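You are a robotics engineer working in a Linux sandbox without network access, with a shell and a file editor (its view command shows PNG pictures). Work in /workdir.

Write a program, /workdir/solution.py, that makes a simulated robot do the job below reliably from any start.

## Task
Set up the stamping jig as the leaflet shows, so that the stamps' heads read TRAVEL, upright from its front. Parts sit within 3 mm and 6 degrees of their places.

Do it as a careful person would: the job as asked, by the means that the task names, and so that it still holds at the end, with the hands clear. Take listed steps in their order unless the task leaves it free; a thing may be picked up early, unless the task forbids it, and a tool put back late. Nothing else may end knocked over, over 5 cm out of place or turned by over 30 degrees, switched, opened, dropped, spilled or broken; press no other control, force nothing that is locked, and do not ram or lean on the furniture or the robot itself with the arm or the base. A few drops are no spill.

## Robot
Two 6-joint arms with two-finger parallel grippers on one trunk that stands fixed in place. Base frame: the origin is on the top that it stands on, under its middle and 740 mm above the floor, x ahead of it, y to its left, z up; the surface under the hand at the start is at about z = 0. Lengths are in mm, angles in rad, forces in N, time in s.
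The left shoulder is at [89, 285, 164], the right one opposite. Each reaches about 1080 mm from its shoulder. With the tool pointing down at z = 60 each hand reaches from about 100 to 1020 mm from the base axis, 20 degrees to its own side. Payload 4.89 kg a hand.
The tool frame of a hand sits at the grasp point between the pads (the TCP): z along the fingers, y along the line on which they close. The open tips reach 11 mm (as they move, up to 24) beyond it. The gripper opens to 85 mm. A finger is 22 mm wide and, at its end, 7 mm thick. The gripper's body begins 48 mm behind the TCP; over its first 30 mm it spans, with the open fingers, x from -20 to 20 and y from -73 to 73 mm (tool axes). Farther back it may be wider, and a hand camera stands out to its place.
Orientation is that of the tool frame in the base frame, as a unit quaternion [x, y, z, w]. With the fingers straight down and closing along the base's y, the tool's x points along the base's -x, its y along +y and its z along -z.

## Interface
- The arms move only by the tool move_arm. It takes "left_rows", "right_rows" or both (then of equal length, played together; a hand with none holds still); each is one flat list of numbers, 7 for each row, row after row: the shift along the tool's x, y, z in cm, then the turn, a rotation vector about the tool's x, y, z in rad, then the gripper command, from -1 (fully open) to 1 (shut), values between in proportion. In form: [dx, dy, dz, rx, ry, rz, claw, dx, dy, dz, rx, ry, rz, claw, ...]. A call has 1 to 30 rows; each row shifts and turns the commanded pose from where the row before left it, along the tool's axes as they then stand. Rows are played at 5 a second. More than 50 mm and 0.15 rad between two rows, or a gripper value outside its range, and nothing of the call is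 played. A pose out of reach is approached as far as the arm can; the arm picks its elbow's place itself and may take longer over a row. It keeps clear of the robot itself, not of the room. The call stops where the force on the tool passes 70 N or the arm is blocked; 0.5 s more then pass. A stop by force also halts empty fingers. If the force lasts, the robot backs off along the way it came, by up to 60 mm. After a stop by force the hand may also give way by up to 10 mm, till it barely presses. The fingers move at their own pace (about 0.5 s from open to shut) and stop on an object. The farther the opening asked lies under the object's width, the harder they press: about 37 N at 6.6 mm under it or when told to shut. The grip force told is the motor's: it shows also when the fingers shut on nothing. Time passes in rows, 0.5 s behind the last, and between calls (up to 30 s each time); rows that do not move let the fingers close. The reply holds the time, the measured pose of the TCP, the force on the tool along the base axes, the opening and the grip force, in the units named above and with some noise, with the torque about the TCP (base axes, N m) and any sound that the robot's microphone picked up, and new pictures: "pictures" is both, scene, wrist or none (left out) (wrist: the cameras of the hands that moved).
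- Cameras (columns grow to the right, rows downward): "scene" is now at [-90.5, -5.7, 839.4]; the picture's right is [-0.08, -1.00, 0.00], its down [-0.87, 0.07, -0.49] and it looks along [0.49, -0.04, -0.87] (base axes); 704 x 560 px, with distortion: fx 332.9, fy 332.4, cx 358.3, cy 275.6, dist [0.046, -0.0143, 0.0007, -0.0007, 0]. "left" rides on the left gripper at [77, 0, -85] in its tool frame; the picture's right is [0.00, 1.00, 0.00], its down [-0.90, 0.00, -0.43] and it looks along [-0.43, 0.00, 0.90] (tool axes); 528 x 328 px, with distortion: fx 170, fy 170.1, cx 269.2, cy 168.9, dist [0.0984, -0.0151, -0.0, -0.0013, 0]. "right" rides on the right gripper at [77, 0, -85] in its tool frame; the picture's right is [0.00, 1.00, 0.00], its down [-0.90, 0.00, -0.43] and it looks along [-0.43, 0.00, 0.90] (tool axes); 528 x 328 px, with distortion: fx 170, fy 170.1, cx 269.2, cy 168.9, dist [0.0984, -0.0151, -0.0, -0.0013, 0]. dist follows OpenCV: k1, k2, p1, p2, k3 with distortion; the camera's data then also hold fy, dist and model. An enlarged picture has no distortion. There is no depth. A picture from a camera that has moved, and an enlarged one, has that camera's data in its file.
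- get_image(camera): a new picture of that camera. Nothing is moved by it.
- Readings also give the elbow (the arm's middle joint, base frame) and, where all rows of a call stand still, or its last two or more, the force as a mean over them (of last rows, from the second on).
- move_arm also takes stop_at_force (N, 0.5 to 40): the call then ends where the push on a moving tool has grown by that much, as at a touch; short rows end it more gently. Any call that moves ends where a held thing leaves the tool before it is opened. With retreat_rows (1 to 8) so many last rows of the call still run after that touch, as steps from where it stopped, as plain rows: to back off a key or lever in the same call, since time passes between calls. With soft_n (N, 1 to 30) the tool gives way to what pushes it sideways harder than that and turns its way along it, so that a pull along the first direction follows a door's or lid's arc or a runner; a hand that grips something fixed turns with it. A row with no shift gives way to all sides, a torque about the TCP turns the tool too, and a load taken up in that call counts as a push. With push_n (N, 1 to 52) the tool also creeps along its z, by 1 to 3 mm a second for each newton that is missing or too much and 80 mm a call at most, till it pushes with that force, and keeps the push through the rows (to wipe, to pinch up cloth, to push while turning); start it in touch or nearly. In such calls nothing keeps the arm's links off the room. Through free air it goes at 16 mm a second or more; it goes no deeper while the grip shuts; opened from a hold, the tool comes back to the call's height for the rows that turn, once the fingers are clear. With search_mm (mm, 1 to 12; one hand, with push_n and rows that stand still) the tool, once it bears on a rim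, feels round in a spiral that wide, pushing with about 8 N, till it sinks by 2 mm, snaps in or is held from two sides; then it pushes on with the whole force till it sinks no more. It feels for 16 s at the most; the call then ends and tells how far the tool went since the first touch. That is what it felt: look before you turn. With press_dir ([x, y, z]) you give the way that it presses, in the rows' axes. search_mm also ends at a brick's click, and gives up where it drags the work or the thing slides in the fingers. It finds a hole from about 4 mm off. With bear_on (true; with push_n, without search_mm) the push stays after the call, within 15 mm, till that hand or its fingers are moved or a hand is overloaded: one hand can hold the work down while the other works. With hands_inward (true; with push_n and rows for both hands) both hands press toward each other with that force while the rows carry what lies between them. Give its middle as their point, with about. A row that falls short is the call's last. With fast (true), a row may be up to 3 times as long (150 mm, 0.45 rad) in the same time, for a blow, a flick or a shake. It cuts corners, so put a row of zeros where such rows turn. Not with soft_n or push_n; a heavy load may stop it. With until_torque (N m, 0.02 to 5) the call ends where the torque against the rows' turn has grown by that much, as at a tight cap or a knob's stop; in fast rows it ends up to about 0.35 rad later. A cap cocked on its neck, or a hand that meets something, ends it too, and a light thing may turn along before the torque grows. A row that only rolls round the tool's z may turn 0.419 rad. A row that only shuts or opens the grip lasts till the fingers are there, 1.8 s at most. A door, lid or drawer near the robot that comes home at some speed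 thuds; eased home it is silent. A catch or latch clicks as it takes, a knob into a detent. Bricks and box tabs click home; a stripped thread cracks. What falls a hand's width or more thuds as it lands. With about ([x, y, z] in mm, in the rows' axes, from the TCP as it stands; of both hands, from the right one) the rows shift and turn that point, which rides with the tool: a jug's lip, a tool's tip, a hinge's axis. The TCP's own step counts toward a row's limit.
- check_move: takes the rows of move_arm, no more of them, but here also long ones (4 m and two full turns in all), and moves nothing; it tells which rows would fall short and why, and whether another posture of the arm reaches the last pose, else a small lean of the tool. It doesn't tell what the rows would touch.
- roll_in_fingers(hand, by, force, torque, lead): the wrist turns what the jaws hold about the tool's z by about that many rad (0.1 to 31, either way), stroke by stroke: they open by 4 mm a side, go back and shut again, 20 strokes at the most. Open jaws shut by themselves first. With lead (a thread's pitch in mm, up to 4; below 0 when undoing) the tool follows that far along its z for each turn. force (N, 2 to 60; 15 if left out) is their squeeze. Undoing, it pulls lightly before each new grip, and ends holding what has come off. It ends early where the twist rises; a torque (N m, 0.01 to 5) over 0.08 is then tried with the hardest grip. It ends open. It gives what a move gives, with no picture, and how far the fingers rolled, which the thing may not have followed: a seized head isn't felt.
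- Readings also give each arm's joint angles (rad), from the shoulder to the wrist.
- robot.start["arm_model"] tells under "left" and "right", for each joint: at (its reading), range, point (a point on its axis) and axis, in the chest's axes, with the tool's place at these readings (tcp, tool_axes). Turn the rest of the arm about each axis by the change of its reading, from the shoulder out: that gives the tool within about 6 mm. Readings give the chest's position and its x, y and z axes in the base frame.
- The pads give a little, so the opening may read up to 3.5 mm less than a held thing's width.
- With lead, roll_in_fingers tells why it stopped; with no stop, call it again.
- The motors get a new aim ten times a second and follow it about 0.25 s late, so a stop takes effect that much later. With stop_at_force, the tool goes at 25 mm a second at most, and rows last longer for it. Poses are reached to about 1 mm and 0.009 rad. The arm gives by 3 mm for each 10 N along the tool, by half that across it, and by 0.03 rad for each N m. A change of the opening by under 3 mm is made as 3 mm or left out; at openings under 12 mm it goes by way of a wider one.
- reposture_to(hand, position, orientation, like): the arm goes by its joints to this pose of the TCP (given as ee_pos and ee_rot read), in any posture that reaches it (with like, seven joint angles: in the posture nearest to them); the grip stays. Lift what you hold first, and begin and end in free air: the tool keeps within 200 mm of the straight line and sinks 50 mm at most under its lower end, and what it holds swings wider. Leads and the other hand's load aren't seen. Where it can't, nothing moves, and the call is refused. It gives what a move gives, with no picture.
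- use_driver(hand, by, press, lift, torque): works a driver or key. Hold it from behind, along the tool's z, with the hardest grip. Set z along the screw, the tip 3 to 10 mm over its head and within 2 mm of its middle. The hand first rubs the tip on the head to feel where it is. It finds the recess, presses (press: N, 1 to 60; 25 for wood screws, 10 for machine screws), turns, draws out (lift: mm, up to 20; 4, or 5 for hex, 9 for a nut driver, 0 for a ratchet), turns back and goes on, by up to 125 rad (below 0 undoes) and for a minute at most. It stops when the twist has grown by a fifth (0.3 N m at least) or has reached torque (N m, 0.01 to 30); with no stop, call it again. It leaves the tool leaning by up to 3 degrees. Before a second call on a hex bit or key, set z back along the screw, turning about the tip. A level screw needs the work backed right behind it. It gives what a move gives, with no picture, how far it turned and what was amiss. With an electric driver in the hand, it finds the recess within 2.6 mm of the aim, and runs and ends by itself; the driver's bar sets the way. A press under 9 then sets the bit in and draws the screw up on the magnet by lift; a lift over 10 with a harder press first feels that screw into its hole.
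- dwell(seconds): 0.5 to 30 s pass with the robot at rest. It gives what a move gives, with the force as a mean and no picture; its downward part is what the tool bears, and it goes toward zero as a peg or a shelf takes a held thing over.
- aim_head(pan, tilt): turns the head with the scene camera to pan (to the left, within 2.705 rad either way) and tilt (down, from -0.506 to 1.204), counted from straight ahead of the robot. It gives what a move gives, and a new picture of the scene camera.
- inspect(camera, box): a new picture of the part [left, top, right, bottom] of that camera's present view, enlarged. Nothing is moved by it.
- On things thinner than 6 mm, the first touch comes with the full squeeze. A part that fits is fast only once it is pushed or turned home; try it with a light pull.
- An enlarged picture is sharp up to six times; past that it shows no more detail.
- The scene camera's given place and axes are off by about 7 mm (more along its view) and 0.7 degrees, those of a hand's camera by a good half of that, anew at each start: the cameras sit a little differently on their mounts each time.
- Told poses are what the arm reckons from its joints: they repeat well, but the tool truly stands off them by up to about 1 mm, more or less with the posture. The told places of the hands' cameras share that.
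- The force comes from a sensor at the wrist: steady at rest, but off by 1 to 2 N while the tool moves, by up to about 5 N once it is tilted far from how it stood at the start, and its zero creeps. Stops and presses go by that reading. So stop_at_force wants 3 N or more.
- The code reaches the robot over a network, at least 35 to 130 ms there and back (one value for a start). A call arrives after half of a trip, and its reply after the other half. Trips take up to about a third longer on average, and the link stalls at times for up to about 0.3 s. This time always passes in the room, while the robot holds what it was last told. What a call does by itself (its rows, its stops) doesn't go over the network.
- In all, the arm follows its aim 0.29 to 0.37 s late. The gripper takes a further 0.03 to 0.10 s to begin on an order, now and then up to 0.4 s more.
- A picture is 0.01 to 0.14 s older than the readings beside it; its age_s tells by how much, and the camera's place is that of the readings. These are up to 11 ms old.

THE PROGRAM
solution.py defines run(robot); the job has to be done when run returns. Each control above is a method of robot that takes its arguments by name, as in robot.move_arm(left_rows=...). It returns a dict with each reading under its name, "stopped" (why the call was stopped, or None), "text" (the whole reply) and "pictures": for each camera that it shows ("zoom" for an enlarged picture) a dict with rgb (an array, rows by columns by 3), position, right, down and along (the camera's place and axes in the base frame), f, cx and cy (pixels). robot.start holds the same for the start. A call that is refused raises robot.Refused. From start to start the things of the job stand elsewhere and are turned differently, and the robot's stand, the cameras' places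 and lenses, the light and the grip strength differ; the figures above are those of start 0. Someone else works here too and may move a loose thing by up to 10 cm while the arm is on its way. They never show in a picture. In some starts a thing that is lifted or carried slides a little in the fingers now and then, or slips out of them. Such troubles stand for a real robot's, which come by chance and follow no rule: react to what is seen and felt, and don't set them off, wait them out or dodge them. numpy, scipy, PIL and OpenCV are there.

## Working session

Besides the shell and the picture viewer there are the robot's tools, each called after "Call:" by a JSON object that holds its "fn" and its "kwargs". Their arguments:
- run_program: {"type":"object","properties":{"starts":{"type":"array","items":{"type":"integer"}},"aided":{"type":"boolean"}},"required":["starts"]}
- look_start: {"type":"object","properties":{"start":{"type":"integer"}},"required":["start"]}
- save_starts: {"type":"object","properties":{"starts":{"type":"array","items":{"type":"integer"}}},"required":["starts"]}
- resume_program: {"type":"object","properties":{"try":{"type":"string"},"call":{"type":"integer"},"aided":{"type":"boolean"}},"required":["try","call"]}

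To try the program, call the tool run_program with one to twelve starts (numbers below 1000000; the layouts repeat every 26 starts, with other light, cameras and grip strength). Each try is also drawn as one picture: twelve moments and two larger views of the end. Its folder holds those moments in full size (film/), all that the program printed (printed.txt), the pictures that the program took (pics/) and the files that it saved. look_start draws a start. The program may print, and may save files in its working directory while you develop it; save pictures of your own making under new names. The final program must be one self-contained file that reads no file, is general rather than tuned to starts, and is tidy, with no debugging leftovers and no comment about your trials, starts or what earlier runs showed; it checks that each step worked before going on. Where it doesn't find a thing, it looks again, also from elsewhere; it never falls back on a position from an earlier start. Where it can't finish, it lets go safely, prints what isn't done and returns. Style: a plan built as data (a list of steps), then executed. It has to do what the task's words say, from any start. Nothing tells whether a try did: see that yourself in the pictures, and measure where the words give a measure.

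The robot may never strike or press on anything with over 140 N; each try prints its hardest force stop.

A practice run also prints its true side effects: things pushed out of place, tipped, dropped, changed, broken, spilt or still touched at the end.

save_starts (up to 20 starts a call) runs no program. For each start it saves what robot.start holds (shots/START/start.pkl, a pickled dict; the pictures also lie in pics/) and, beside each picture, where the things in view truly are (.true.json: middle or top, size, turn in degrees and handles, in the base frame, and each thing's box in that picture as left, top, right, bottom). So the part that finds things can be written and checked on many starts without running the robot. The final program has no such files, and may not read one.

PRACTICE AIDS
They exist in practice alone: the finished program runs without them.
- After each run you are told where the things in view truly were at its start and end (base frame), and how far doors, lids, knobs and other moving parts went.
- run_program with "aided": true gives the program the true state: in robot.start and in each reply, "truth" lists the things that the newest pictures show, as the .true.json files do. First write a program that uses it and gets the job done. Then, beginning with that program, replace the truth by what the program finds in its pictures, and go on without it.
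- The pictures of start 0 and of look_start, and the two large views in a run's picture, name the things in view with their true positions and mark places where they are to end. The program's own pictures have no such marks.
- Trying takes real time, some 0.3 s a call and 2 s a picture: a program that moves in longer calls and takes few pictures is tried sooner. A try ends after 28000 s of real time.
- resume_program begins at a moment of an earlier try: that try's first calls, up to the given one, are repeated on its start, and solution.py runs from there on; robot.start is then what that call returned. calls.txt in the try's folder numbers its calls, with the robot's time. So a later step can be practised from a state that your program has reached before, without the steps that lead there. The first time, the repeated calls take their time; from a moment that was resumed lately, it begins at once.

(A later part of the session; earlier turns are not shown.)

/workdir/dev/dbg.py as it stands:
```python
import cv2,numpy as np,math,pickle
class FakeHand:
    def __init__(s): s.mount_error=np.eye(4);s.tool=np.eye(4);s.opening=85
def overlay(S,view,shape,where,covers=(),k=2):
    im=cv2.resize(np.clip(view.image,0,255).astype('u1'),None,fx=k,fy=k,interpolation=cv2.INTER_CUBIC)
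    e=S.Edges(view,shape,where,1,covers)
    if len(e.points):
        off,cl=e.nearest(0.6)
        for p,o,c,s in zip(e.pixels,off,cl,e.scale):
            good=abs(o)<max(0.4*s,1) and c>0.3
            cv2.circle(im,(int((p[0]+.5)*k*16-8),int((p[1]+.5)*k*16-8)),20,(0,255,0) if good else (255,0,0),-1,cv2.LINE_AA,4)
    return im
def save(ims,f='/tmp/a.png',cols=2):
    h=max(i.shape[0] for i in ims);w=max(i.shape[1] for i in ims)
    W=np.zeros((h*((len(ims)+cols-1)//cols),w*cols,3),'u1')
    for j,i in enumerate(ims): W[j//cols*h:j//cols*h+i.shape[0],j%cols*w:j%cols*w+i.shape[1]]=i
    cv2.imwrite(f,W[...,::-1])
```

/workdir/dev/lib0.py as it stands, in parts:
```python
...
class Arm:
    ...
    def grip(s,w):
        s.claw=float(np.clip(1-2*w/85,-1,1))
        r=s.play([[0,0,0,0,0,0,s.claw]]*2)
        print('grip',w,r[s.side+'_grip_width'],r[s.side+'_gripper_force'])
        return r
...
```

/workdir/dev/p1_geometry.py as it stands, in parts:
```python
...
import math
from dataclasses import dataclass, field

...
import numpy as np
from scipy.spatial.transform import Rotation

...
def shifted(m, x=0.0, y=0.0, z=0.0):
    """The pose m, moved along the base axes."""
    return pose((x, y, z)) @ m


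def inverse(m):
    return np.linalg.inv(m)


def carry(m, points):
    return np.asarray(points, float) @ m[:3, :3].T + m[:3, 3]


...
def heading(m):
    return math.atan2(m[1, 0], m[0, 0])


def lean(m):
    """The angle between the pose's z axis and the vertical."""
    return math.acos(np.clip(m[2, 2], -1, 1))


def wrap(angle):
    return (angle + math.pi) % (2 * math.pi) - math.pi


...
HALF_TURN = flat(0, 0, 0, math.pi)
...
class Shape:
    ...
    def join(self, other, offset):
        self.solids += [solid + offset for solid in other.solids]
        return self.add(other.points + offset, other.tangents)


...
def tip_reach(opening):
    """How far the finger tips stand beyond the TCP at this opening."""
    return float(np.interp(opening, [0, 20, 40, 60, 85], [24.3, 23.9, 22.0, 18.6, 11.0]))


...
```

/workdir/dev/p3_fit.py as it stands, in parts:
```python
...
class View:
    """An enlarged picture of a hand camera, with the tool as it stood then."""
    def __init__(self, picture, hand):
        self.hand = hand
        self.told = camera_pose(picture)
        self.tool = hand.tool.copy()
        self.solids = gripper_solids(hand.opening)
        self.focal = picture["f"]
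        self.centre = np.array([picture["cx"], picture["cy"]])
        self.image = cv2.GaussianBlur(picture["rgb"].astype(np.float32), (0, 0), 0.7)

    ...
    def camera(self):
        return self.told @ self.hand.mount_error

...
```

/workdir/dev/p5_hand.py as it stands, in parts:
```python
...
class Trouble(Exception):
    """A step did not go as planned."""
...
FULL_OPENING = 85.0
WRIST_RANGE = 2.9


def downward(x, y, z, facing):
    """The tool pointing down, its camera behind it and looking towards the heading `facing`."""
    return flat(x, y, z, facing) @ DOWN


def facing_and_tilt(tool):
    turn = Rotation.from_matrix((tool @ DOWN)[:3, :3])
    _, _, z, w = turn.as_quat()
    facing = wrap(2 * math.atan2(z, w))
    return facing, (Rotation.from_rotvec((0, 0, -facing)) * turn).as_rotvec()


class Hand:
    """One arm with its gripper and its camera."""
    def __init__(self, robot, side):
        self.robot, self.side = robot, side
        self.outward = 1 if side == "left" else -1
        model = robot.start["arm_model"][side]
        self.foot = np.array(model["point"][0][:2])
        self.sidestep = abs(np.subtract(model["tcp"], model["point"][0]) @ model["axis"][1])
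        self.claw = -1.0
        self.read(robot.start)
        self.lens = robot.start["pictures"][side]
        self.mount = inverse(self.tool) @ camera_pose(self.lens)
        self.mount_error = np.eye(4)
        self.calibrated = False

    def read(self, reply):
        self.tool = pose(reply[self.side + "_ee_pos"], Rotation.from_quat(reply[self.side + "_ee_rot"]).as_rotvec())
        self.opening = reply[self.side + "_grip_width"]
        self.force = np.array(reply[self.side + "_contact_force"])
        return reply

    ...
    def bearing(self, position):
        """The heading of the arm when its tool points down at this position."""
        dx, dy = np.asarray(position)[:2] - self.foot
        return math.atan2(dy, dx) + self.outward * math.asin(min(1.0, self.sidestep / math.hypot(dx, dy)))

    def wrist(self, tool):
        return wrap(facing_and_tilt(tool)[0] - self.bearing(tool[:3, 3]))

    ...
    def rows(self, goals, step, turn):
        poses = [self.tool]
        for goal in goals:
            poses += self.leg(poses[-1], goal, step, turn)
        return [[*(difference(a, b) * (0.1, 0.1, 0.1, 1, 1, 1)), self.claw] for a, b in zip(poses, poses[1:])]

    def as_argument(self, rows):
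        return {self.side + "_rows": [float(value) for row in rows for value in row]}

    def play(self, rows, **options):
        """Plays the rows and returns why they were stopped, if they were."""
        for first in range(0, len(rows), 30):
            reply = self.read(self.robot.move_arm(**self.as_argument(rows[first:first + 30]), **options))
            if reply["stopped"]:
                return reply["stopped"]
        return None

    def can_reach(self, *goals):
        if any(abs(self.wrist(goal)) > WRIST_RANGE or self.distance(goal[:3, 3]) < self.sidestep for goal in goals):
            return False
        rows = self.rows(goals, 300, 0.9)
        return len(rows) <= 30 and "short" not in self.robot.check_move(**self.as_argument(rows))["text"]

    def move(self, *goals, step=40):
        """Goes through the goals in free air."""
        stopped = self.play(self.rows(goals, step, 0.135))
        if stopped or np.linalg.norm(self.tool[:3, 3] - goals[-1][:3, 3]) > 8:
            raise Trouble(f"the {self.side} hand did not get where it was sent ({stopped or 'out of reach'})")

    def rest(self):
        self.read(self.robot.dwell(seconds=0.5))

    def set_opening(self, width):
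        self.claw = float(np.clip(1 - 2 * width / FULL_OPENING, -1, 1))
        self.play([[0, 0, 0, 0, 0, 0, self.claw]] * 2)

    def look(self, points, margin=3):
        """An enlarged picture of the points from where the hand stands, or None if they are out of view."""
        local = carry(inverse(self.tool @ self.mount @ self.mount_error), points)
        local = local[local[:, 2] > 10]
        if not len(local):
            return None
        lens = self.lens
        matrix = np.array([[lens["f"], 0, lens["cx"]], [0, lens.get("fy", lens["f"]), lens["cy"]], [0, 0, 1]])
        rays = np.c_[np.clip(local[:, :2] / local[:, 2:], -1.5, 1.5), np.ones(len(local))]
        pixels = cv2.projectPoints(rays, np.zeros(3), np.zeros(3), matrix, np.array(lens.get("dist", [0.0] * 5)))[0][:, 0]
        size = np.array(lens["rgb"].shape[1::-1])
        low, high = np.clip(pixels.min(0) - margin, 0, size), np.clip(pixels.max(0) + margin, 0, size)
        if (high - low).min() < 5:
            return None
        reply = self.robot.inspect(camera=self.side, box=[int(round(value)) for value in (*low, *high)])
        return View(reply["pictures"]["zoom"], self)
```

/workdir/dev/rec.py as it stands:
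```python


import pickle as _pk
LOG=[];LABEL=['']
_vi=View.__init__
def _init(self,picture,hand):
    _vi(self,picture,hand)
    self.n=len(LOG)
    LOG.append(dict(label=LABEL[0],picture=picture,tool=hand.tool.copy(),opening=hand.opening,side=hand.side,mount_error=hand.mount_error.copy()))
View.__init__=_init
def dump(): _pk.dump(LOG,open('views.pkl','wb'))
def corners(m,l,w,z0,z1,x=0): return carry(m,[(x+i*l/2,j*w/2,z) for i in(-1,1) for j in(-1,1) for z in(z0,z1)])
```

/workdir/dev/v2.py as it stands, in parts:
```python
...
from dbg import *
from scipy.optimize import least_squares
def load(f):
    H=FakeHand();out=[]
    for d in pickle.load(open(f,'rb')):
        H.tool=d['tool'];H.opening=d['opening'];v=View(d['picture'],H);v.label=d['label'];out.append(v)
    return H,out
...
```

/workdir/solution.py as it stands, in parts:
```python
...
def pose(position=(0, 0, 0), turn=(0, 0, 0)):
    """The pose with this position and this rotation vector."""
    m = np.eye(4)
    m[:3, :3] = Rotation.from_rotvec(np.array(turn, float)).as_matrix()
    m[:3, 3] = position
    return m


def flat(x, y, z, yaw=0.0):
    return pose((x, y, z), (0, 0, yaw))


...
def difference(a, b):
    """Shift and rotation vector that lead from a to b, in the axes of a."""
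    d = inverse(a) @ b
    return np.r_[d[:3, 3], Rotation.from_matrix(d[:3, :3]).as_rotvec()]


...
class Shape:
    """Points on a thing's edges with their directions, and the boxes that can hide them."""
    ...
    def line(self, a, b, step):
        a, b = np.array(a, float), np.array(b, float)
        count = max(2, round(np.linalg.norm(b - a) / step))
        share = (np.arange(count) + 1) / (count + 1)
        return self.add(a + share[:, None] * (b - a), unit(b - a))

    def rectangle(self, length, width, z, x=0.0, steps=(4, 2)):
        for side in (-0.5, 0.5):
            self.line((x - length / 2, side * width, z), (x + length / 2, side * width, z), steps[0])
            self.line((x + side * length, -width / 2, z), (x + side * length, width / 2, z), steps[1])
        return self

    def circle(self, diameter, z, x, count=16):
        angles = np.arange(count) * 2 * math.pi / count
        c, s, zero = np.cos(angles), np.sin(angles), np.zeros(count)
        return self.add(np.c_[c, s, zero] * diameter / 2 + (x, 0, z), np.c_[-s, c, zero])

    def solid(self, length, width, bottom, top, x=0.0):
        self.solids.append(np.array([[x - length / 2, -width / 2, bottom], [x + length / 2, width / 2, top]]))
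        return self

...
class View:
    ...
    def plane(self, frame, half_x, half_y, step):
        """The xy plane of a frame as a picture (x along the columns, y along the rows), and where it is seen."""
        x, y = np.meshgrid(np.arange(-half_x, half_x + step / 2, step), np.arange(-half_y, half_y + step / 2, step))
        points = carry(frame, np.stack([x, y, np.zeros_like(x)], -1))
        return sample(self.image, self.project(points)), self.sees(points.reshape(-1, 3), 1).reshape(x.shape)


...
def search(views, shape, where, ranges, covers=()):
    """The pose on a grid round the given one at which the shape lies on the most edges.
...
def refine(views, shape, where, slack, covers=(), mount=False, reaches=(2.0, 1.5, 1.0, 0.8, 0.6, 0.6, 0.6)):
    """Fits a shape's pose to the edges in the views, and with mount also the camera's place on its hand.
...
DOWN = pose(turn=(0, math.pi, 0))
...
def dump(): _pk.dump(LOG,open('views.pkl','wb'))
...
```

```bash
cd /workdir/runs/009*; head -20 printed.txt
```

```text
ax0  0.020   0.0   0.0   0.0  -0.0  -0.0  -0.0 [0 0 0 0 0 0 0]
ax0  0.040   0.0   0.0   0.0  -0.0  -0.0  -0.0 [0 0 0 0 0 0 0]
ax0  0.060   0.0   0.0   0.0  -0.0  -0.0  -0.0 [0 0 0 0 0 0 0]
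ax0  0.080   0.0   0.0   0.0  -0.0  -0.0  -0.0 [0 0 0 0 0 0 0]
ax0  0.100   0.0   0.0   0.0  -0.0  -0.0  -0.0 [0 0 0 0 0 0 0]
ax0  0.080   0.0   0.0   0.0  -0.0  -0.0  -0.0 [0 0 0 0 0 0 0]
ax0  0.060   0.0   0.0   0.0  -0.0  -0.0  -0.0 [0 0 0 0 0 0 0]
ax0  0.040   0.0   0.0   0.0  -0.0  -0.0  -0.0 [0 0 0 0 0 0 0]
ax0  0.020   0.0   0.0   0.0  -0.0  -0.0  -0.0 [0 0 0 0 0 0 0]
ax0 -0.000   0.0   0.0   0.0  -0.0  -0.0  -0.0 [0 0 0 0 0 0 0]
ax0 -0.020  -0.9   0.3   0.1  -0.0  -0.0  -0.0 [ 0  2  0 -3  0  0  0]
ax0 -0.040  -0.9   0.3  -0.0  -0.0  -0.0  -0.0 [ 0  2  0 -3  0  0  0]
ax0 -0.060  -0.9   0.3   0.1  -0.0  -0.0  -0.0 [ 0  2  0 -3  0  0  0]
ax0 -0.040  -0.9   0.3   0.1  -0.0  -0.0  -0.0 [ 0  2  0 -3  0  0  0]
ax0 -0.020  -0.9   0.3   0.1  -0.0  -0.0  -0.0 [ 0  2  0 -3  0  0  0]
ax0 -0.000  -0.9   0.3   0.1  -0.0  -0.0  -0.0 [ 0  2  0 -3  0  0  0]
ax5  0.002  -0.9   0.3   0.1  -0.0  -0.0  -0.0 [ 0  2  0 -3  0  0  0]
ax5  0.004  -0.9   0.3   0.1  -0.0   0.0   7.9 [ 0  2  0 -3  0  0  9]
ax5  0.006  -0.9   0.3   0.1  -0.0   0.0   7.9 [ 0  2  0 -3  0  0  9]
ax5  0.008  -0.9   0.3   0.1  -0.0   0.0   7.9 [ 0  2  0 -3  0  0  9]
```

```bash
cd /workdir
cd dev; cat > v3.py <<'EOF'
from v2 import *
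H,V=load('/workdir/runs/008_start17/views.pkl')
H.mount_error=pickle.load(open('/tmp/me17.pkl','rb'))
print([v.label for v in V[-9:]])
def stamp(l=10.6,t=7,b=8):
    s=Shape().solid(12,12,t,70).solid(b,b,0,t).rectangle(l,l,70,steps=(1,1)).rectangle(12,12,t,steps=(1.5,1.5)).rectangle(b,b,0,steps=(1,1))
    for i in(-1,1):
        for j in(-1,1): s.line((6*i,6*j,t),(6*i,6*j,70),3).line((6*i,6*j,t),(b/2*i,b/2*j,0),2)
    return s
v=[v for v in V if v.label=='stamp0'][0]
head=Shape().rectangle(10.6,10.6,70,steps=(1,1))
ims=[]
for x,y,a in [(340,257,-90),(340,219,180),(340,181,-90),(340,143,-90),(280,257,-90),(280,219,-90),(280,181,0),(280,143,-90)]:
    w=flat(x,y,4,math.radians(a));w=search([v],head,w,{0:3,1:3});f=refine([v],head,w,[3,3,1e-3,1e-4,1e-4,.05]);print(f.score,difference(flat(x,y,4,math.radians(a)),f.pose).round(2))
    im=v.plane(f.pose@pose((0,0,70)),7,7,0.05)[0][::-1].clip(0,255).astype('u1').copy()
    for k in range(-6,7,2):
        for j in range(-6,7,2): cv2.circle(im,(140+20*k,140+20*j),2,(255,0,0) if k and j else (0,0,255),-1)
    ims.append(im)
save(ims,'/tmp/a.png',8)
hv=[v for v in V if v.label=='held']
w=hv[0].tool@DOWN@flat(0,0,-76,math.pi)
for l,t,b in [(10.6,7,8),(10.8,8,8),(10.4,6,8)]:
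    f=refine(hv,stamp(l,t,b),w,[3,1,3,.01,.05,.02]);print(f.score,difference(w,f.pose).round(3))
ho=[v for v in V if v.label=='hover'];f2=refine(ho,stamp(),flat(340,143,4,-math.pi/2),[3,3,3,.02,.02,.05],covers=[(np.eye(4),[np.array([[0,0,0],[999,999,28]])])]);print(f2.score,difference(flat(340,143,4,-math.pi/2),f2.pose).round(3))
f=refine(hv,stamp(),w,[3,1,3,.01,.05,.02])
for v in hv: v.image=255*(v.image/255)**0.6
a=[overlay(S,v,stamp(),f.pose)[:,300:756] for v in hv]+[overlay(S,ho[0],stamp(),f2.pose)[:,300:756]]
save(a,'/tmp/b.png',3)
A=cv2.imread('/tmp/a.png');B=cv2.imread('/tmp/b.png');save([A[...,::-1][:,:1124],A[...,::-1][:,1124:]],'/tmp/a.png',1);A=cv2.imread('/tmp/a.png')
W=np.zeros((A.shape[0]+B.shape[0],B.shape[1],3),'u1');W[:A.shape[0],:A.shape[1]]=A;W[A.shape[0]:]=B;cv2.imwrite('/tmp/a.png',W)
EOF
python3 v3.py
```

```text
['stamp0', 'stamp0', 'stamp1', 'stamp1', 'stamp2', 'stamp2', 'hover', 'held', 'held']
1.0 [-0.93 -0.37 -0.   -0.   -0.    0.  ]
1.0 [ 0.24 -0.86 -0.    0.   -0.   -0.  ]
1.0 [-0.8  -0.29 -0.   -0.   -0.    0.  ]
1.0 [-0.83 -0.25 -0.   -0.   -0.    0.  ]
1.0 [-0.95 -0.32 -0.    0.   -0.    0.  ]
1.0 [-0.85 -0.24 -0.    0.   -0.    0.  ]
1.0 [-0.23  0.79  0.   -0.   -0.    0.  ]
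1.0 [-0.74 -0.18 -0.    0.   -0.    0.  ]Traceback (most recent call last):
  File "/workdir/dev/v3.py", line 21, in <module>
    w=hv[0].tool@DOWN@flat(0,0,-76,math.pi)
                 ^^^^
NameError: name 'DOWN' is not defined
```

View /tmp/a.png

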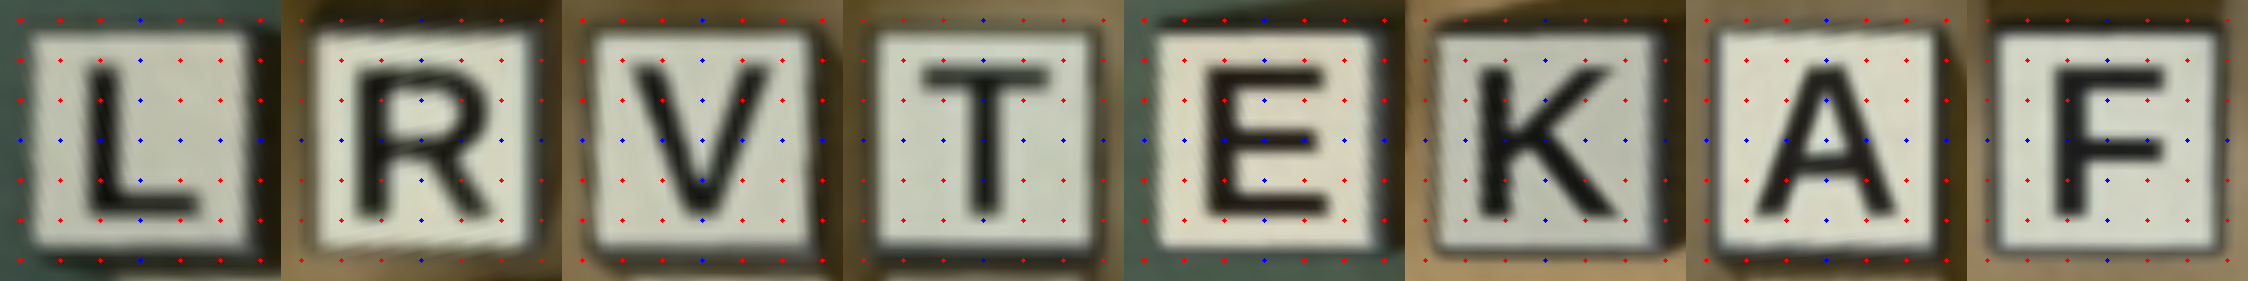

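```bash
cd /workdir/dev; sed -i 's/^from v2 import \*/from v2 import *\nDOWN=pose(turn=(0,math.pi,0))/' v3.py; sed -i '/^A=cv2/,$d' v3.py; python3 v3.py | tail -4
```

```text
0.8513513513513513 [-0.479 -0.153 -1.767  0.007 -0.02   0.004]
0.9473684210526315 [-0.711 -0.155 -2.053  0.008 -0.021  0.008]
0.8297872340425532 [-6.050e-01 -1.490e-01 -2.132e+00  6.000e-03 -2.000e-02 -2.000e-03]
0.9868421052631579 [-1.246 -0.493 -0.555  0.003 -0.011 -0.003]
```

View /tmp/b.png

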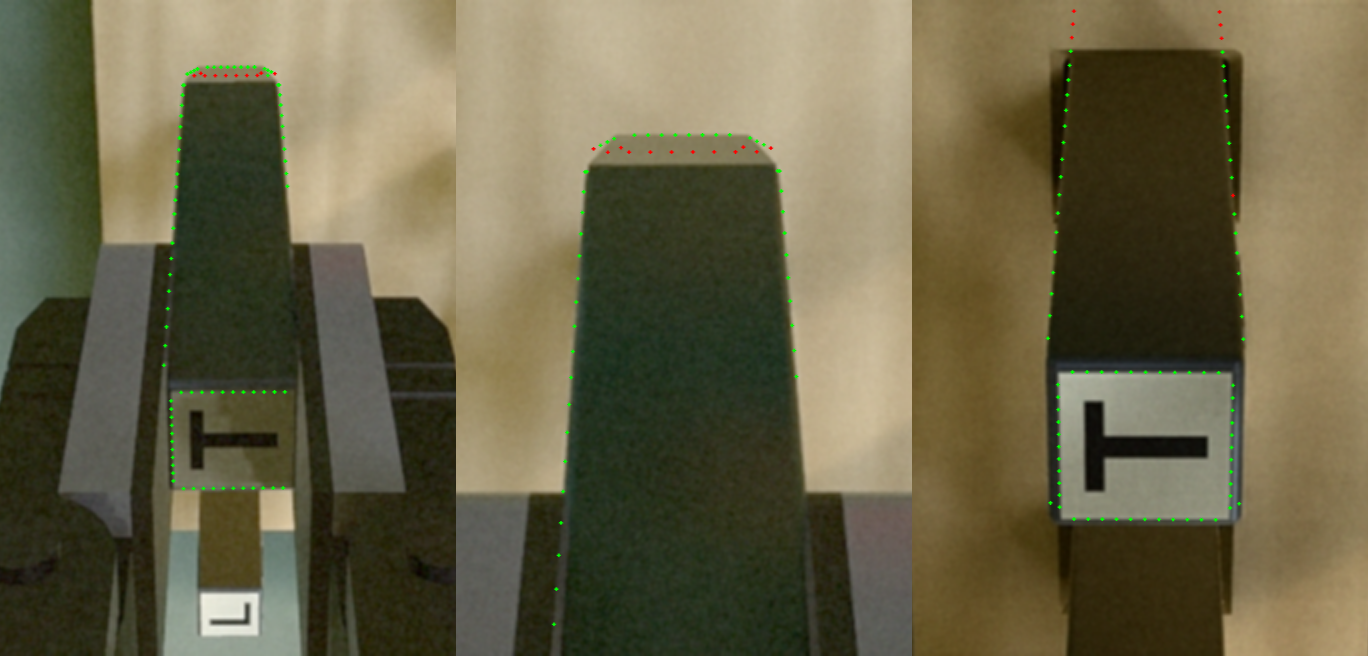

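```bash
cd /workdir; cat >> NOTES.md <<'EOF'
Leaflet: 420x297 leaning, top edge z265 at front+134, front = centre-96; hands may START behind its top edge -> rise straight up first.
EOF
cat > dev/p2_things.py <<'EOF'


# ---------------------------------------------------------------- the things of the job
# Each thing's frame lies in the middle of its underside, x along its length. The word runs
# along the jig's x, the jig's front faces -y, and a stamp's letter stands upright along its y.

WORD = "TRAVEL"
BASE_TOP, ANVIL_TOP, PIN_TOP, COLLAR_TOP, POST_TOP = 15.0, 24.3, 30.0, 34.0, 62.0
POST_X, PIN_X, SLOT_PITCH = 81.0, 59.0, 17.0
TAG_SIZE, GUIDE_SIZE, STAMP_SIZE = (132.0, 20.0, 2.0), (190.0, 28.0, 20.0), (12.0, 12.0, 70.0)
JIG_SIZE, RACK_SIZE = (190.0, 68.0, BASE_TOP), (160.0, 110.0, 28.0)
LABEL_WIDTH, TAPER_LENGTH, FACE_WIDTH, SOCKET_FLOOR = 10.7, 10.0, 8.0, 4.0

LETTER_STROKES = {
    "A": [[(-2.9, -4), (-0.1, 3.6), (0.1, 3.6), (2.9, -4)], [(-1.8, -1.3), (1.8, -1.3)]],
    "E": [[(2.5, 3.1), (-2.1, 3.1), (-2.1, -3.1), (2.7, -3.1)], [(-2.1, 0), (2.2, 0)]],
    "F": [[(2.3, 3.1), (-1.9, 3.1), (-1.9, -4)], [(-1.9, -0.4), (2.2, -0.4)]],
    "K": [[(-2.5, 4), (-2.5, -4)], [(2.8, 4), (-2, -0.9)], [(-0.4, 0.3), (2.9, -4)]],
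    "L": [[(-1.85, 4), (-1.85, -3.1), (2.4, -3.1)]],
    "R": [[(-2.45, -4), (-2.45, 3.1), (1.2, 3.1), (2.3, 2.5), (2.6, 1.4), (2.2, 0.3), (1, -0.3), (-2.45, -0.3)],
          [(0.7, -0.3), (2.9, -4)]],
    "T": [[(-2.6, 3.1), (2.6, 3.1)], [(0, 3.1), (0, -4)]],
    "V": [[(-2.9, 4), (-0.1, -3.6), (0.1, -3.6), (2.9, 4)]],
}


def slot_x(index):
    return (index - (len(WORD) - 1) / 2) * SLOT_PITCH


def posts():
    shape = Shape()
    for x in (-POST_X, POST_X):
        shape.solid(18, 18, 0, COLLAR_TOP, x).solid(8, 8, 0, POST_TOP - 2, x)
    return shape


def jig_shape():
    length, width, _ = JIG_SIZE
    shape = posts().solid(length - 1, width - 1, 0, BASE_TOP).solid(132, 14, 0, ANVIL_TOP)
    shape.rectangle(length - 0.6, width - 0.9, BASE_TOP).rectangle(131.8, 13.8, ANVIL_TOP, steps=(3, 1.2))
    for x in (-POST_X, POST_X):
        shape.circle(18, COLLAR_TOP, x, 28).circle(4, POST_TOP, x, 8)
    return shape


def tag_shape():
    length, width, height = TAG_SIZE
    shape = Shape().solid(length, width, -0.5, height)
    shape.rectangle(length, width, height, steps=(3, 1.5)).rectangle(length, width, 0)
    return shape.circle(5.1, height, -PIN_X).circle(5.1, height, PIN_X)


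def guide_shape():
    length, width, height = GUIDE_SIZE
    shape = Shape().solid(length, width, -0.5, height - 1.2)
    shape.rectangle(length - 0.3, width - 0.3, height).rectangle(length, width, 0, steps=(8, 4))
    for index in range(len(WORD)):
        shape.rectangle(12.8, 12.8, height - 1.1, slot_x(index), steps=(3, 2.5))
    return shape.circle(8.8, height - 1.1, -POST_X, 20).circle(8.8, height - 1.1, POST_X, 20)


def label_shape():
    return Shape().rectangle(LABEL_WIDTH, LABEL_WIDTH, STAMP_SIZE[2], steps=(1, 1))


def stamp_shape():
    width, _, height = STAMP_SIZE
    shape = label_shape().solid(width, width, TAPER_LENGTH - 0.5, height).solid(FACE_WIDTH, FACE_WIDTH, -0.5, height)
    shape.rectangle(width, width, TAPER_LENGTH, steps=(1, 1)).rectangle(FACE_WIDTH, FACE_WIDTH, 0, steps=(1, 1))
    for corner in np.array([(1, 1, 0), (1, -1, 0), (-1, 1, 0), (-1, -1, 0)]) * (width / 2 - 0.12):
        shape.line(corner + (0, 0, TAPER_LENGTH), corner + (0, 0, height), 2.5)
    return shape


def ramp(value, low, high):
    return np.clip((value - low) / (high - low), 0, 1)


# How much a pixel looks like a material, from how much warmer (red over blue) and greener
# (green over red) it is than the mat.

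def like_steel(warm, green):
    return ramp(green, -0.06, -0.14) * ramp(warm, 0.55, 0.35)


def like_brass(warm, green):
    return ramp(warm, 0.6, 1.5)


def like_blue(warm, green):
    return ramp(warm, -0.6, -1.0)


def like_wood(warm, green):
    return ramp(warm, 0.3, 0.5)


LEVEL = (10, 10, 0.01, 1e-4, 1e-4, 0.1)
ANY_WAY = (10, 10, 10, 0.05, 0.1, 0.1)


@dataclass
class Kind:
    """What a thing looks like, and how it may lie."""
    name: str
    size: tuple
    shape: Shape
    colour: object = None
    rests: tuple = ((0.0, 0.0),)    # likely heights of its underside, each with a slope
    slack: tuple = LEVEL


TAG = Kind("brass tag", TAG_SIZE, tag_shape(), like_brass,
           ((19, 0), (10, 0), (0, 0), (ANVIL_TOP + 3, 0), (15, 0.1), (15, -0.1), (6, 0.1), (6, -0.1)), ANY_WAY)
GUIDE = Kind("stamp guide", GUIDE_SIZE, guide_shape(), like_blue,
             ((10, 0), (7, 0.08), (7, -0.08), (0, 0), (19, 0), (COLLAR_TOP, 0), (POST_TOP - 5, 0)), ANY_WAY)
STAMP = Kind("stamp", STAMP_SIZE, stamp_shape())
RACK = Kind("stamp rack", RACK_SIZE, Shape(), like_wood)
LABEL = label_shape()


@dataclass
class Part:
    """A thing that goes into the jig."""
    name: str
    kind: Kind
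    seat: np.ndarray        # its pose in the jig's frame
    entry: float            # how far above its seat it first meets the jig
    tip_level: float        # where the finger tips go, above its underside
    grip_places: tuple      # where along its length it may be gripped, the best first
    letter: str = ""


def parts_in_order():
    stamp_foot = ANVIL_TOP + TAG_SIZE[2]
    parts = [Part(TAG.name, TAG, flat(0, 0, ANVIL_TOP), PIN_TOP - ANVIL_TOP, -4.5, (0, 22, -22)),
             Part(GUIDE.name, GUIDE, flat(0, 0, COLLAR_TOP), POST_TOP - COLLAR_TOP, 5, (0, 25, -25, 45, -45))]
    # The pads are wider than a slot: gripping off-centre keeps them clear of the stamp set before.
    return parts + [Part(f"stamp {letter}", STAMP, flat(slot_x(index), 0, stamp_foot),
                         COLLAR_TOP + GUIDE_SIZE[2] - stamp_foot, 50, (4,), letter) for index, letter in enumerate(WORD)]


def jig_kind(fitted):
    """The jig as it looks with these parts in it. Once the guide is on, the guide stands for it."""
    guided = any(part.kind is GUIDE for part in fitted)
    shape = posts().join(GUIDE.shape, (0, 0, COLLAR_TOP)) if guided else jig_shape()
    for part in fitted:
        if part.kind is not GUIDE:
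            length, width, height = part.kind.size
            x, _, z = part.seat[:3, 3]
            shape.solid(length + 2, width + 2, z - 1, z + height, x)
    if guided:
        return Kind("jig", (*GUIDE_SIZE[:2], COLLAR_TOP + GUIDE_SIZE[2]), shape, like_blue)
    return Kind("jig", JIG_SIZE, shape, like_steel)


def box_corners(where, size, margin=0.0, span=(-0.5, 0.5)):
    """The corners of a thing's box, or of the part of it between two shares of its length."""
    length, width, height = size
    return carry(where, [(x, y, z) for x in (span[0] * length - margin, span[1] * length + margin)
                         for y in (-width / 2 - margin, width / 2 + margin) for z in (0, height)])
EOF
cat > dev/p4_find.py <<'EOF'


def settle_on(views, kind, guess, covers=()):
    """The best fit of a thing that was sighted at about this pose, trying the ways it may lie."""
    eye, best = views[0].camera[:3, 3], None
    top = carry(guess, (0, 0, kind.size[2]))
    for height, slope in kind.rests:
        spot = eye + (top - eye) * (height + kind.size[2] - eye[2]) / (top[2] - eye[2])
        start = flat(*spot[:2], height, heading(guess)) @ pose(turn=(0, slope, 0))
        start = search(views, kind.shape, start, {0: 12, 1: 8, 5: 0.07}, covers)
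        fit = refine(views, kind.shape, start, kind.slack, covers, reaches=(3, 3, 2, 2, 1.5, 1, 0.8, 0.6, 0.6))
        if best is None or fit.score > best.score:
            best = fit
        if best.score > 0.85:
            break
    return best


def learn_mount(hand, stations, fits, kind):
    """Finds where the camera truly sits, from one thing seen at several stations. Returns the thing's fit."""
    corners = box_corners(np.eye(4), kind.size)
    seen = [carry(inverse(views[0].camera) @ fit.pose, corners) for views, fit in zip(stations, fits)]

    def unpack(x):
        return pose(x[:3], x[3:6]), flat(x[6], x[7], 0, x[8])

    def misfit(x):
        error, where = unpack(x)
        gaps = [carry(inverse(views[0].told @ error) @ where, corners) - points for views, points in zip(stations, seen)]
        return np.r_[np.ravel(gaps), x[:3] / 5, x[3:6] / 0.005]

    start = np.r_[np.zeros(6), fits[0].pose[:2, 3], heading(fits[0].pose)]
    hand.mount_error, where = unpack(least_squares(misfit, start).x)
    return refine(sum(stations, []), kind.shape, where, LEVEL, mount=True)


# ---------------------------------------------------------------- finding things by colour

def tints(image, seen):
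    """How much warmer and greener than the mat each pixel is."""
    red, green, blue = np.moveaxis(np.log(cv2.GaussianBlur(image, (0, 0), 0.7) + 8), 2, 0)
    warm, greenish = red - blue, green - red
    mat = seen & (greenish > 0.08) & (green - blue > -0.03)
    if mat.sum() < 200:
        return warm + 0.1, greenish - 0.26
    return warm - np.median(warm[mat]), greenish - np.median(greenish[mat])


def sight(view, kind, centre, radius):
    """Poses, the likeliest first, at which a patch of the thing's colour has its outline."""
    step, (length, width, height) = 1.5, kind.size
    level = kind.rests[0][0]
    radius = step * round(radius / step)
    image, seen = view.plane(flat(*centre, level + height), radius, radius, step)
    layers = np.dstack([kind.colour(*tints(image, seen)) * seen, seen]).astype(np.float32)
    middle, side = (len(image) - 1) / 2, len(image)

    def average(turned, long, wide, dx=0.0, dy=0.0):
        size = 2 * round(long / step / 2) + 1, 2 * round(wide / step / 2) + 1
        total = cv2.blur(turned, size, borderType=cv2.BORDER_CONSTANT)
        total = np.roll(total, (-round(dy / step), -round(dx / step)), (0, 1))
        return (total[..., 0] + 0.02) / (total[..., 1] + 0.08), total[..., 1]

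    found = []
    for degrees in range(0, 180, 3):
        turn = cv2.getRotationMatrix2D((middle, middle), degrees, 1)
        turned = cv2.warpAffine(layers, turn, (side, side))
        inside, share = average(turned, length, width - 2)
        flanks = [average(turned, length, 10, dy=sign * (width / 2 + 6))[0] for sign in (-1, 1)]
        ends = [average(turned, 12, width, dx=sign * (length / 2 + 7))[0] for sign in (-1, 1)]
        merit = (inside - 0.35 * sum(flanks) - 0.15 * sum(ends)) * ramp(share, 0.3, 0.9)
        for _ in range(3):
            _, best, _, pixel = cv2.minMaxLoc(merit)
            spot = centre + (cv2.invertAffineTransform(turn) @ (*pixel, 1) - middle) * step
            found.append((best, flat(*spot, level, math.radians(degrees))))
            cv2.circle(merit, pixel, round(length / 2 / step), 0, -1)
    kept = []
    for merit, where in sorted(found, key=lambda item: -item[0]):
        if merit > 0.2 and all(np.linalg.norm(where[:2, 3] - other[:2, 3]) > 50 for _, other in kept):
            kept.append((merit, where))
    return kept[:3]


def redness(view, jig, side):
    """How red the middle of one long side of the jig is; None if the view doesn't show it."""
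    face = jig @ pose((0, side * JIG_SIZE[1] / 2, BASE_TOP / 2), (math.pi / 2, 0, 0))
    if side * carry(inverse(jig), view.camera[:3, 3])[1] < JIG_SIZE[1] / 2 + 25:
        return None
    image, seen = view.plane(face, 40, 3, 1.0)
    if seen.mean() < 0.25:
        return None
    return float(np.percentile(np.log((image[seen][:, 0] + 8) / (image[seen][:, 1] + 8)), 70))


# ---------------------------------------------------------------- reading the stamps

def draw_label(letter, half, step):
    """A stamp's head as View.plane shows it: a dark letter on a pale label with a dark rim."""
    fine, count = 8, round(2 * half / step) + 1
    axis = (np.arange(count * fine) - (count * fine - 1) / 2) * step / fine
    ink = np.zeros((len(axis), len(axis)), np.uint8)
    strokes = [np.rint((np.array(stroke) - axis[0]) * fine / step).astype(np.int32) for stroke in LETTER_STROKES[letter]]
    cv2.polylines(ink, strokes, False, 1, round(1.35 * fine / step))
    ink[np.abs(axis) > 3.7] = 0
    on_label = np.abs(axis) < LABEL_WIDTH / 2
    head = (np.outer(on_label, on_label) & (ink == 0)).astype(np.float32)
    return cv2.resize(cv2.GaussianBlur(head, (0, 0), 0.2 * fine / step), (count, count), interpolation=cv2.INTER_AREA)


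LETTER_PATTERNS = {letter: draw_label(letter, 4.5, 0.25) for letter in LETTER_STROKES}
ANY_HEAD = np.mean([np.rot90(draw_label(letter, 6, 0.5), k) for letter in LETTER_STROKES for k in range(4)], axis=0)


def read_letter(view, stamp):
    """The letter on a stamp's head and the stamp's pose turned so that it is upright, or None."""
    results = []
    for quarter in range(4):
        turned = stamp @ flat(0, 0, 0, quarter * math.pi / 2)
        patch = view.plane(turned @ flat(0, 0, STAMP_SIZE[2]), 5, 5, 0.25)[0].mean(2)
        results += [(cv2.matchTemplate(patch, pattern, cv2.TM_CCOEFF_NORMED).max(), letter, turned)
                    for letter, pattern in LETTER_PATTERNS.items()]
    best, second = sorted(results, key=lambda item: -item[0])[:2]
    return best[1:] if best[0] > 0.72 and best[0] - second[0] > 0.03 else None


def read_stamps(view, holder, half_x, half_y):
    """The letters and poses of the stamps that stand, about square to it, on the xy plane of a frame."""
    top = holder @ flat(0, 0, STAMP_SIZE[2])
    image = view.plane(top, half_x, half_y, 0.5)[0].min(2)
    match = cv2.matchTemplate(image, ANY_HEAD, cv2.TM_CCOEFF_NORMED)
    stamps = {}
    for _ in range(20):
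        _, best, _, pixel = cv2.minMaxLoc(match)
        if best < 0.3:
            break
        cv2.circle(match, pixel, 14, 0, -1)
        start = holder @ flat(*(np.array(pixel) * 0.5 + 6 - (half_x, half_y)), 0)
        fit = refine([view], LABEL, start, (2, 2, 0.01, 1e-4, 1e-4, 0.2), reaches=(1.2, 1, 0.8, 0.6, 0.6))
        reading = read_letter(view, fit.pose) if fit.score > 0.6 else None
        if reading:
            stamps.setdefault(*reading)
    return stamps
EOF
python3 - <<'EOF'
import re
p='/workdir/dev/p1_geometry.py';s=open(p).read()
s=s.replace("from dataclasses import dataclass, field","from dataclasses import dataclass").replace("from scipy.spatial.transform import Rotation","from scipy.optimize import least_squares\nfrom scipy.spatial.transform import Rotation")
open(p,'w').write(s)
p='/workdir/dev/p3_fit.py';s=open(p).read()
s=s.replace("self.tool = hand.tool.copy()","self.tool = self.told @ inverse(hand.mount)")
open(p,'w').write(s)
p='/workdir/dev/p5_hand.py';s=open(p).read()
s=s.replace("""WRIST_RANGE = 2.9
""","""WRIST_RANGE = 2.9
AIM_GRID = np.array([1.0] * 3 + [math.radians(0.5)] * 3)    # the steps in which the arm follows its aim
""")
s=s.replace("""def facing_and_tilt""",'''def gap(a, b):
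    """Shift and rotation vector that lead from a to b, in the base axes."""
    return np.r_[b[:3, 3] - a[:3, 3], Rotation.from_matrix(b[:3, :3] @ a[:3, :3].T).as_rotvec()]


def nudged(m, change):
    """The pose m, shifted and turned where it stands, in the base axes."""
    result = pose(m[:3, 3] + change[:3], change[3:])
    result[:3, :3] = result[:3, :3] @ m[:3, :3]
    return result


def facing_and_tilt''')
s=s.replace("""        self.read(robot.start)
""","""        self.read(robot.start)
        self.aim = self.tool
""")
s=s.replace("poses = [self.tool]","poses = [self.aim]")
a=s.index("    def play(");b=s.index("    def can_reach")
s=s[:a]+'''    def play(self, rows, **options):
        """Plays the rows and returns why they were stopped, if they were."""
        for first in range(0, len(rows), 30):
            batch = rows[first:first + 30]
            reply = self.read(self.robot.move_arm(**self.as_argument(batch), **options))
            if reply["stopped"]:
                self.aim = self.tool
                return reply["stopped"]
            for row in batch:
                self.aim = self.aim @ pose(np.multiply(row[:3], 10), row[3:6])
        return None

'''+s[b:]
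a=s.index("    def move(");b=s.index("    def rest")
s=s[:a]+'''    def move(self, *goals, step=40):
        """Goes through the goals in free air."""
        stopped = self.play(self.rows(goals, step, 0.135))
        self.aim = nudged(self.tool, np.clip(gap(self.tool, self.aim), -0.8 * AIM_GRID, 0.8 * AIM_GRID))
        if stopped or np.linalg.norm(self.tool[:3, 3] - goals[-1][:3, 3]) > 8:
            raise Trouble(f"the {self.side} hand did not get where it was sent ({stopped or 'out of reach'})")

    def line_up(self, goal, point=(0, 0, 0)):
        """Brings a point that rides with the tool as exactly to its place as the arm's steps allow."""
        self.move(goal, step=20)
        for _ in range(4):
            self.rest()
            error = gap(self.tool, goal)
            error[:3] = carry(goal, point) - carry(self.tool, point)
            error[2] = 0
            steps = np.where(np.abs(error) > 0.62 * AIM_GRID, np.round(error / AIM_GRID), 0)
            if not steps.any():
                return
            if steps[3:].any():
                steps[:3] = 0
            self.move(nudged(self.aim, steps * AIM_GRID))
        self.rest()

    def sink(self, depth, step, force, along=(0, 0, -1)):
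        """Goes down by the depth, or until it touches. Tells whether it touched."""
        goal = shifted(self.aim, *(depth * np.array(along)))
        return depth > 0.2 and bool(self.play(self.rows([goal], step, 0.1), stop_at_force=force))

'''+s[b:]
open(p,'w').write(s)
EOF
cat > dev/p6_job.py <<'EOF'


# ---------------------------------------------------------------- the job

LOOK_HEIGHT = 138.0     # of the TCP; the tips then pass over everything on the mat
CLEAR_HEIGHT = 108.0    # of the lowest point of whatever is carried
HIGH = 305.0            # over the leaflet and under the shelf
LOOK_OPENING = 56.0
GOOD_FIT = 0.6
ATTEMPTS = 6
SURVEY_STATIONS = [(300, 0), (300, -240), (300, 240), (370, -380), (390, 120), (390, -150), (350, 400), (240, 60)]


def nearest_turn(found, expected):
    """A symmetric thing's pose, half turned if that brings it nearer to the expected one."""
    return found if abs(wrap(heading(found) - heading(expected))) < math.pi / 2 else found @ HALF_TURN


def at_height(tool, z):
    return shifted(tool, z=z - tool[2, 3])


def square_region(centre, radius, z):
    return [(centre[0] + i * radius, centre[1] + j * radius, z) for i in (-1, 0, 1) for j in (-1, 0, 1)]


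class Job:
    def __init__(self, robot):
        self.hands = {side: Hand(robot, side) for side in ("right", "left")}
        self.hand = self.hands["right"]
        self.jig = None
        self.fitted = []
        self.last_seen = {}
        self.held = None        # the part in the fingers,
        self.grip = None        # its pose in the tool frame,
        self.source = None      # and the pose that it was taken from

    # ------------------------------------------------------------ getting about

    def prepare(self):
        """Both hands rise off the leaflet and draw back, and the left one makes room."""
        for hand in self.hands.values():
            up = at_height(hand.tool, max(hand.tool[2, 3], HIGH))
            hand.move(up, downward(min(up[0, 3], 360), up[1, 3], HIGH, 0))
            hand.set_opening(LOOK_OPENING)
        self.swing(self.hands["left"], math.radians(150))

    def swing(self, hand, bearing):
        """Takes a hand round its arm's foot, stretching it once it is past the bench."""
        dx, dy = hand.tool[:2, 3] - hand.foot
        start, goals = math.atan2(dy, dx), []
        for angle in np.linspace(start, bearing, math.ceil(abs(bearing - start) / 0.3) + 2)[1:]:
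            radius = np.interp(angle, [0.0, 1.2, 2.6], [330, 400, 560])
            spot = hand.foot + radius * np.array([math.cos(angle), math.sin(angle)])
            goals.append(downward(*spot, HIGH, hand.bearing(spot)))
        hand.move(*goals)

    def safe_height(self):
        if self.held is None:
            return LOOK_HEIGHT
        return max(LOOK_HEIGHT, CLEAR_HEIGHT + box_corners(self.grip, self.held.kind.size)[:, 2].max())

    def route(self, goal, start=None, height=None):
        """Up, across and down to the goal."""
        start = self.hand.aim if start is None else start
        height = height or self.safe_height()
        return [at_height(start, max(height, start[2, 3])), at_height(goal, max(height, goal[2, 3])), goal]

    def go(self, *choices):
        """Goes to the first of these tool poses that is in reach."""
        for goal in choices:
            if self.hand.can_reach(*self.route(goal)):
                self.hand.move(*self.route(goal), step=25 if self.held else 40)
                self.hand.rest()
                return
        raise Trouble(f"the {self.hand.side} hand cannot reach the place")

    def viewpoints(self, where, aside=38.0):
        """Tool poses that look along a thing from a little to one side, the handiest first."""
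        poses = []
        for rank, (along, across, turn) in enumerate([(0, aside, 0), (50, aside, 0), (-50, aside, 0), (0, 0, math.pi / 2)]):
            for flip in (0, math.pi):
                for side in (1, -1):
                    frame = flat(*where[:2, 3], self.safe_height(), heading(where) + flip + turn)
                    tool = frame @ flat(along, side * across, 0) @ DOWN
                    swivel = abs(self.hand.wrist(tool) - self.hand.wrist(self.hand.aim))
                    poses.append((10 * rank + swivel + (tool[0, 3] - where[0, 3]) / 100, tool))
        return [tool for _, tool in sorted(poses, key=lambda item: item[0])]

    # ------------------------------------------------------------ looking

    def covers(self):
        """What the hand holds, as something that hides other things."""
        if self.held is None:
            return []
        length, width, height = self.held.kind.size
        return [(self.hand.tool @ self.grip, Shape().solid(length + 3, width + 3, -1, height + 1).solids)]

    def close_views(self, where, size, margin=8.0):
        spans = [(-0.5, 0.02), (-0.02, 0.5)] if size[0] > 100 else [(-0.5, 0.5)]
        views = [self.hand.look(box_corners(where, size, margin, span)) for span in spans]
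        views = [view for view in views if view]
        if not views:
            raise Trouble("the place is out of the camera's view")
        return views

    def sightings(self, kind, centre, radius):
        view = self.hand.look(square_region(centre, radius, kind.size[2]))
        return sight(view, kind, np.array(centre, float), radius + 60) if view else []

    def candidates(self, kind, guess):
        """Places at which to look closely: where the thing was, then what surveys of the bench turn up."""
        if guess is not None:
            yield guess
        side = {"jig": 0, RACK.name: 240}.get(kind.name, -240) if guess is None else guess[1, 3]
        stations = sorted(SURVEY_STATIONS[:3], key=lambda station: abs(station[1] - side)) + SURVEY_STATIONS[3:]
        for x, y in stations:
            try:
                self.go(downward(x, y, 280, 0))
            except Trouble:
                continue
            for _, where in self.sightings(kind, (x - 10, y), 230):
                if 90 < where[0, 3] < 500:
                    yield where

    def come_over(self, kind, guess):
        """Moves over a thing, following it if it lies elsewhere. Returns its rough pose, or None."""
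        for _ in range(3):
            self.go(*self.viewpoints(guess))
            found = self.sightings(kind, guess[:2, 3], 130)
            if not found:
                return None
            before, guess = guess, nearest_turn(found[0][1], guess)
            change = gap(before, guess)
            if np.linalg.norm(change[:2]) < 25 and abs(change[5]) < 0.3:
                return guess
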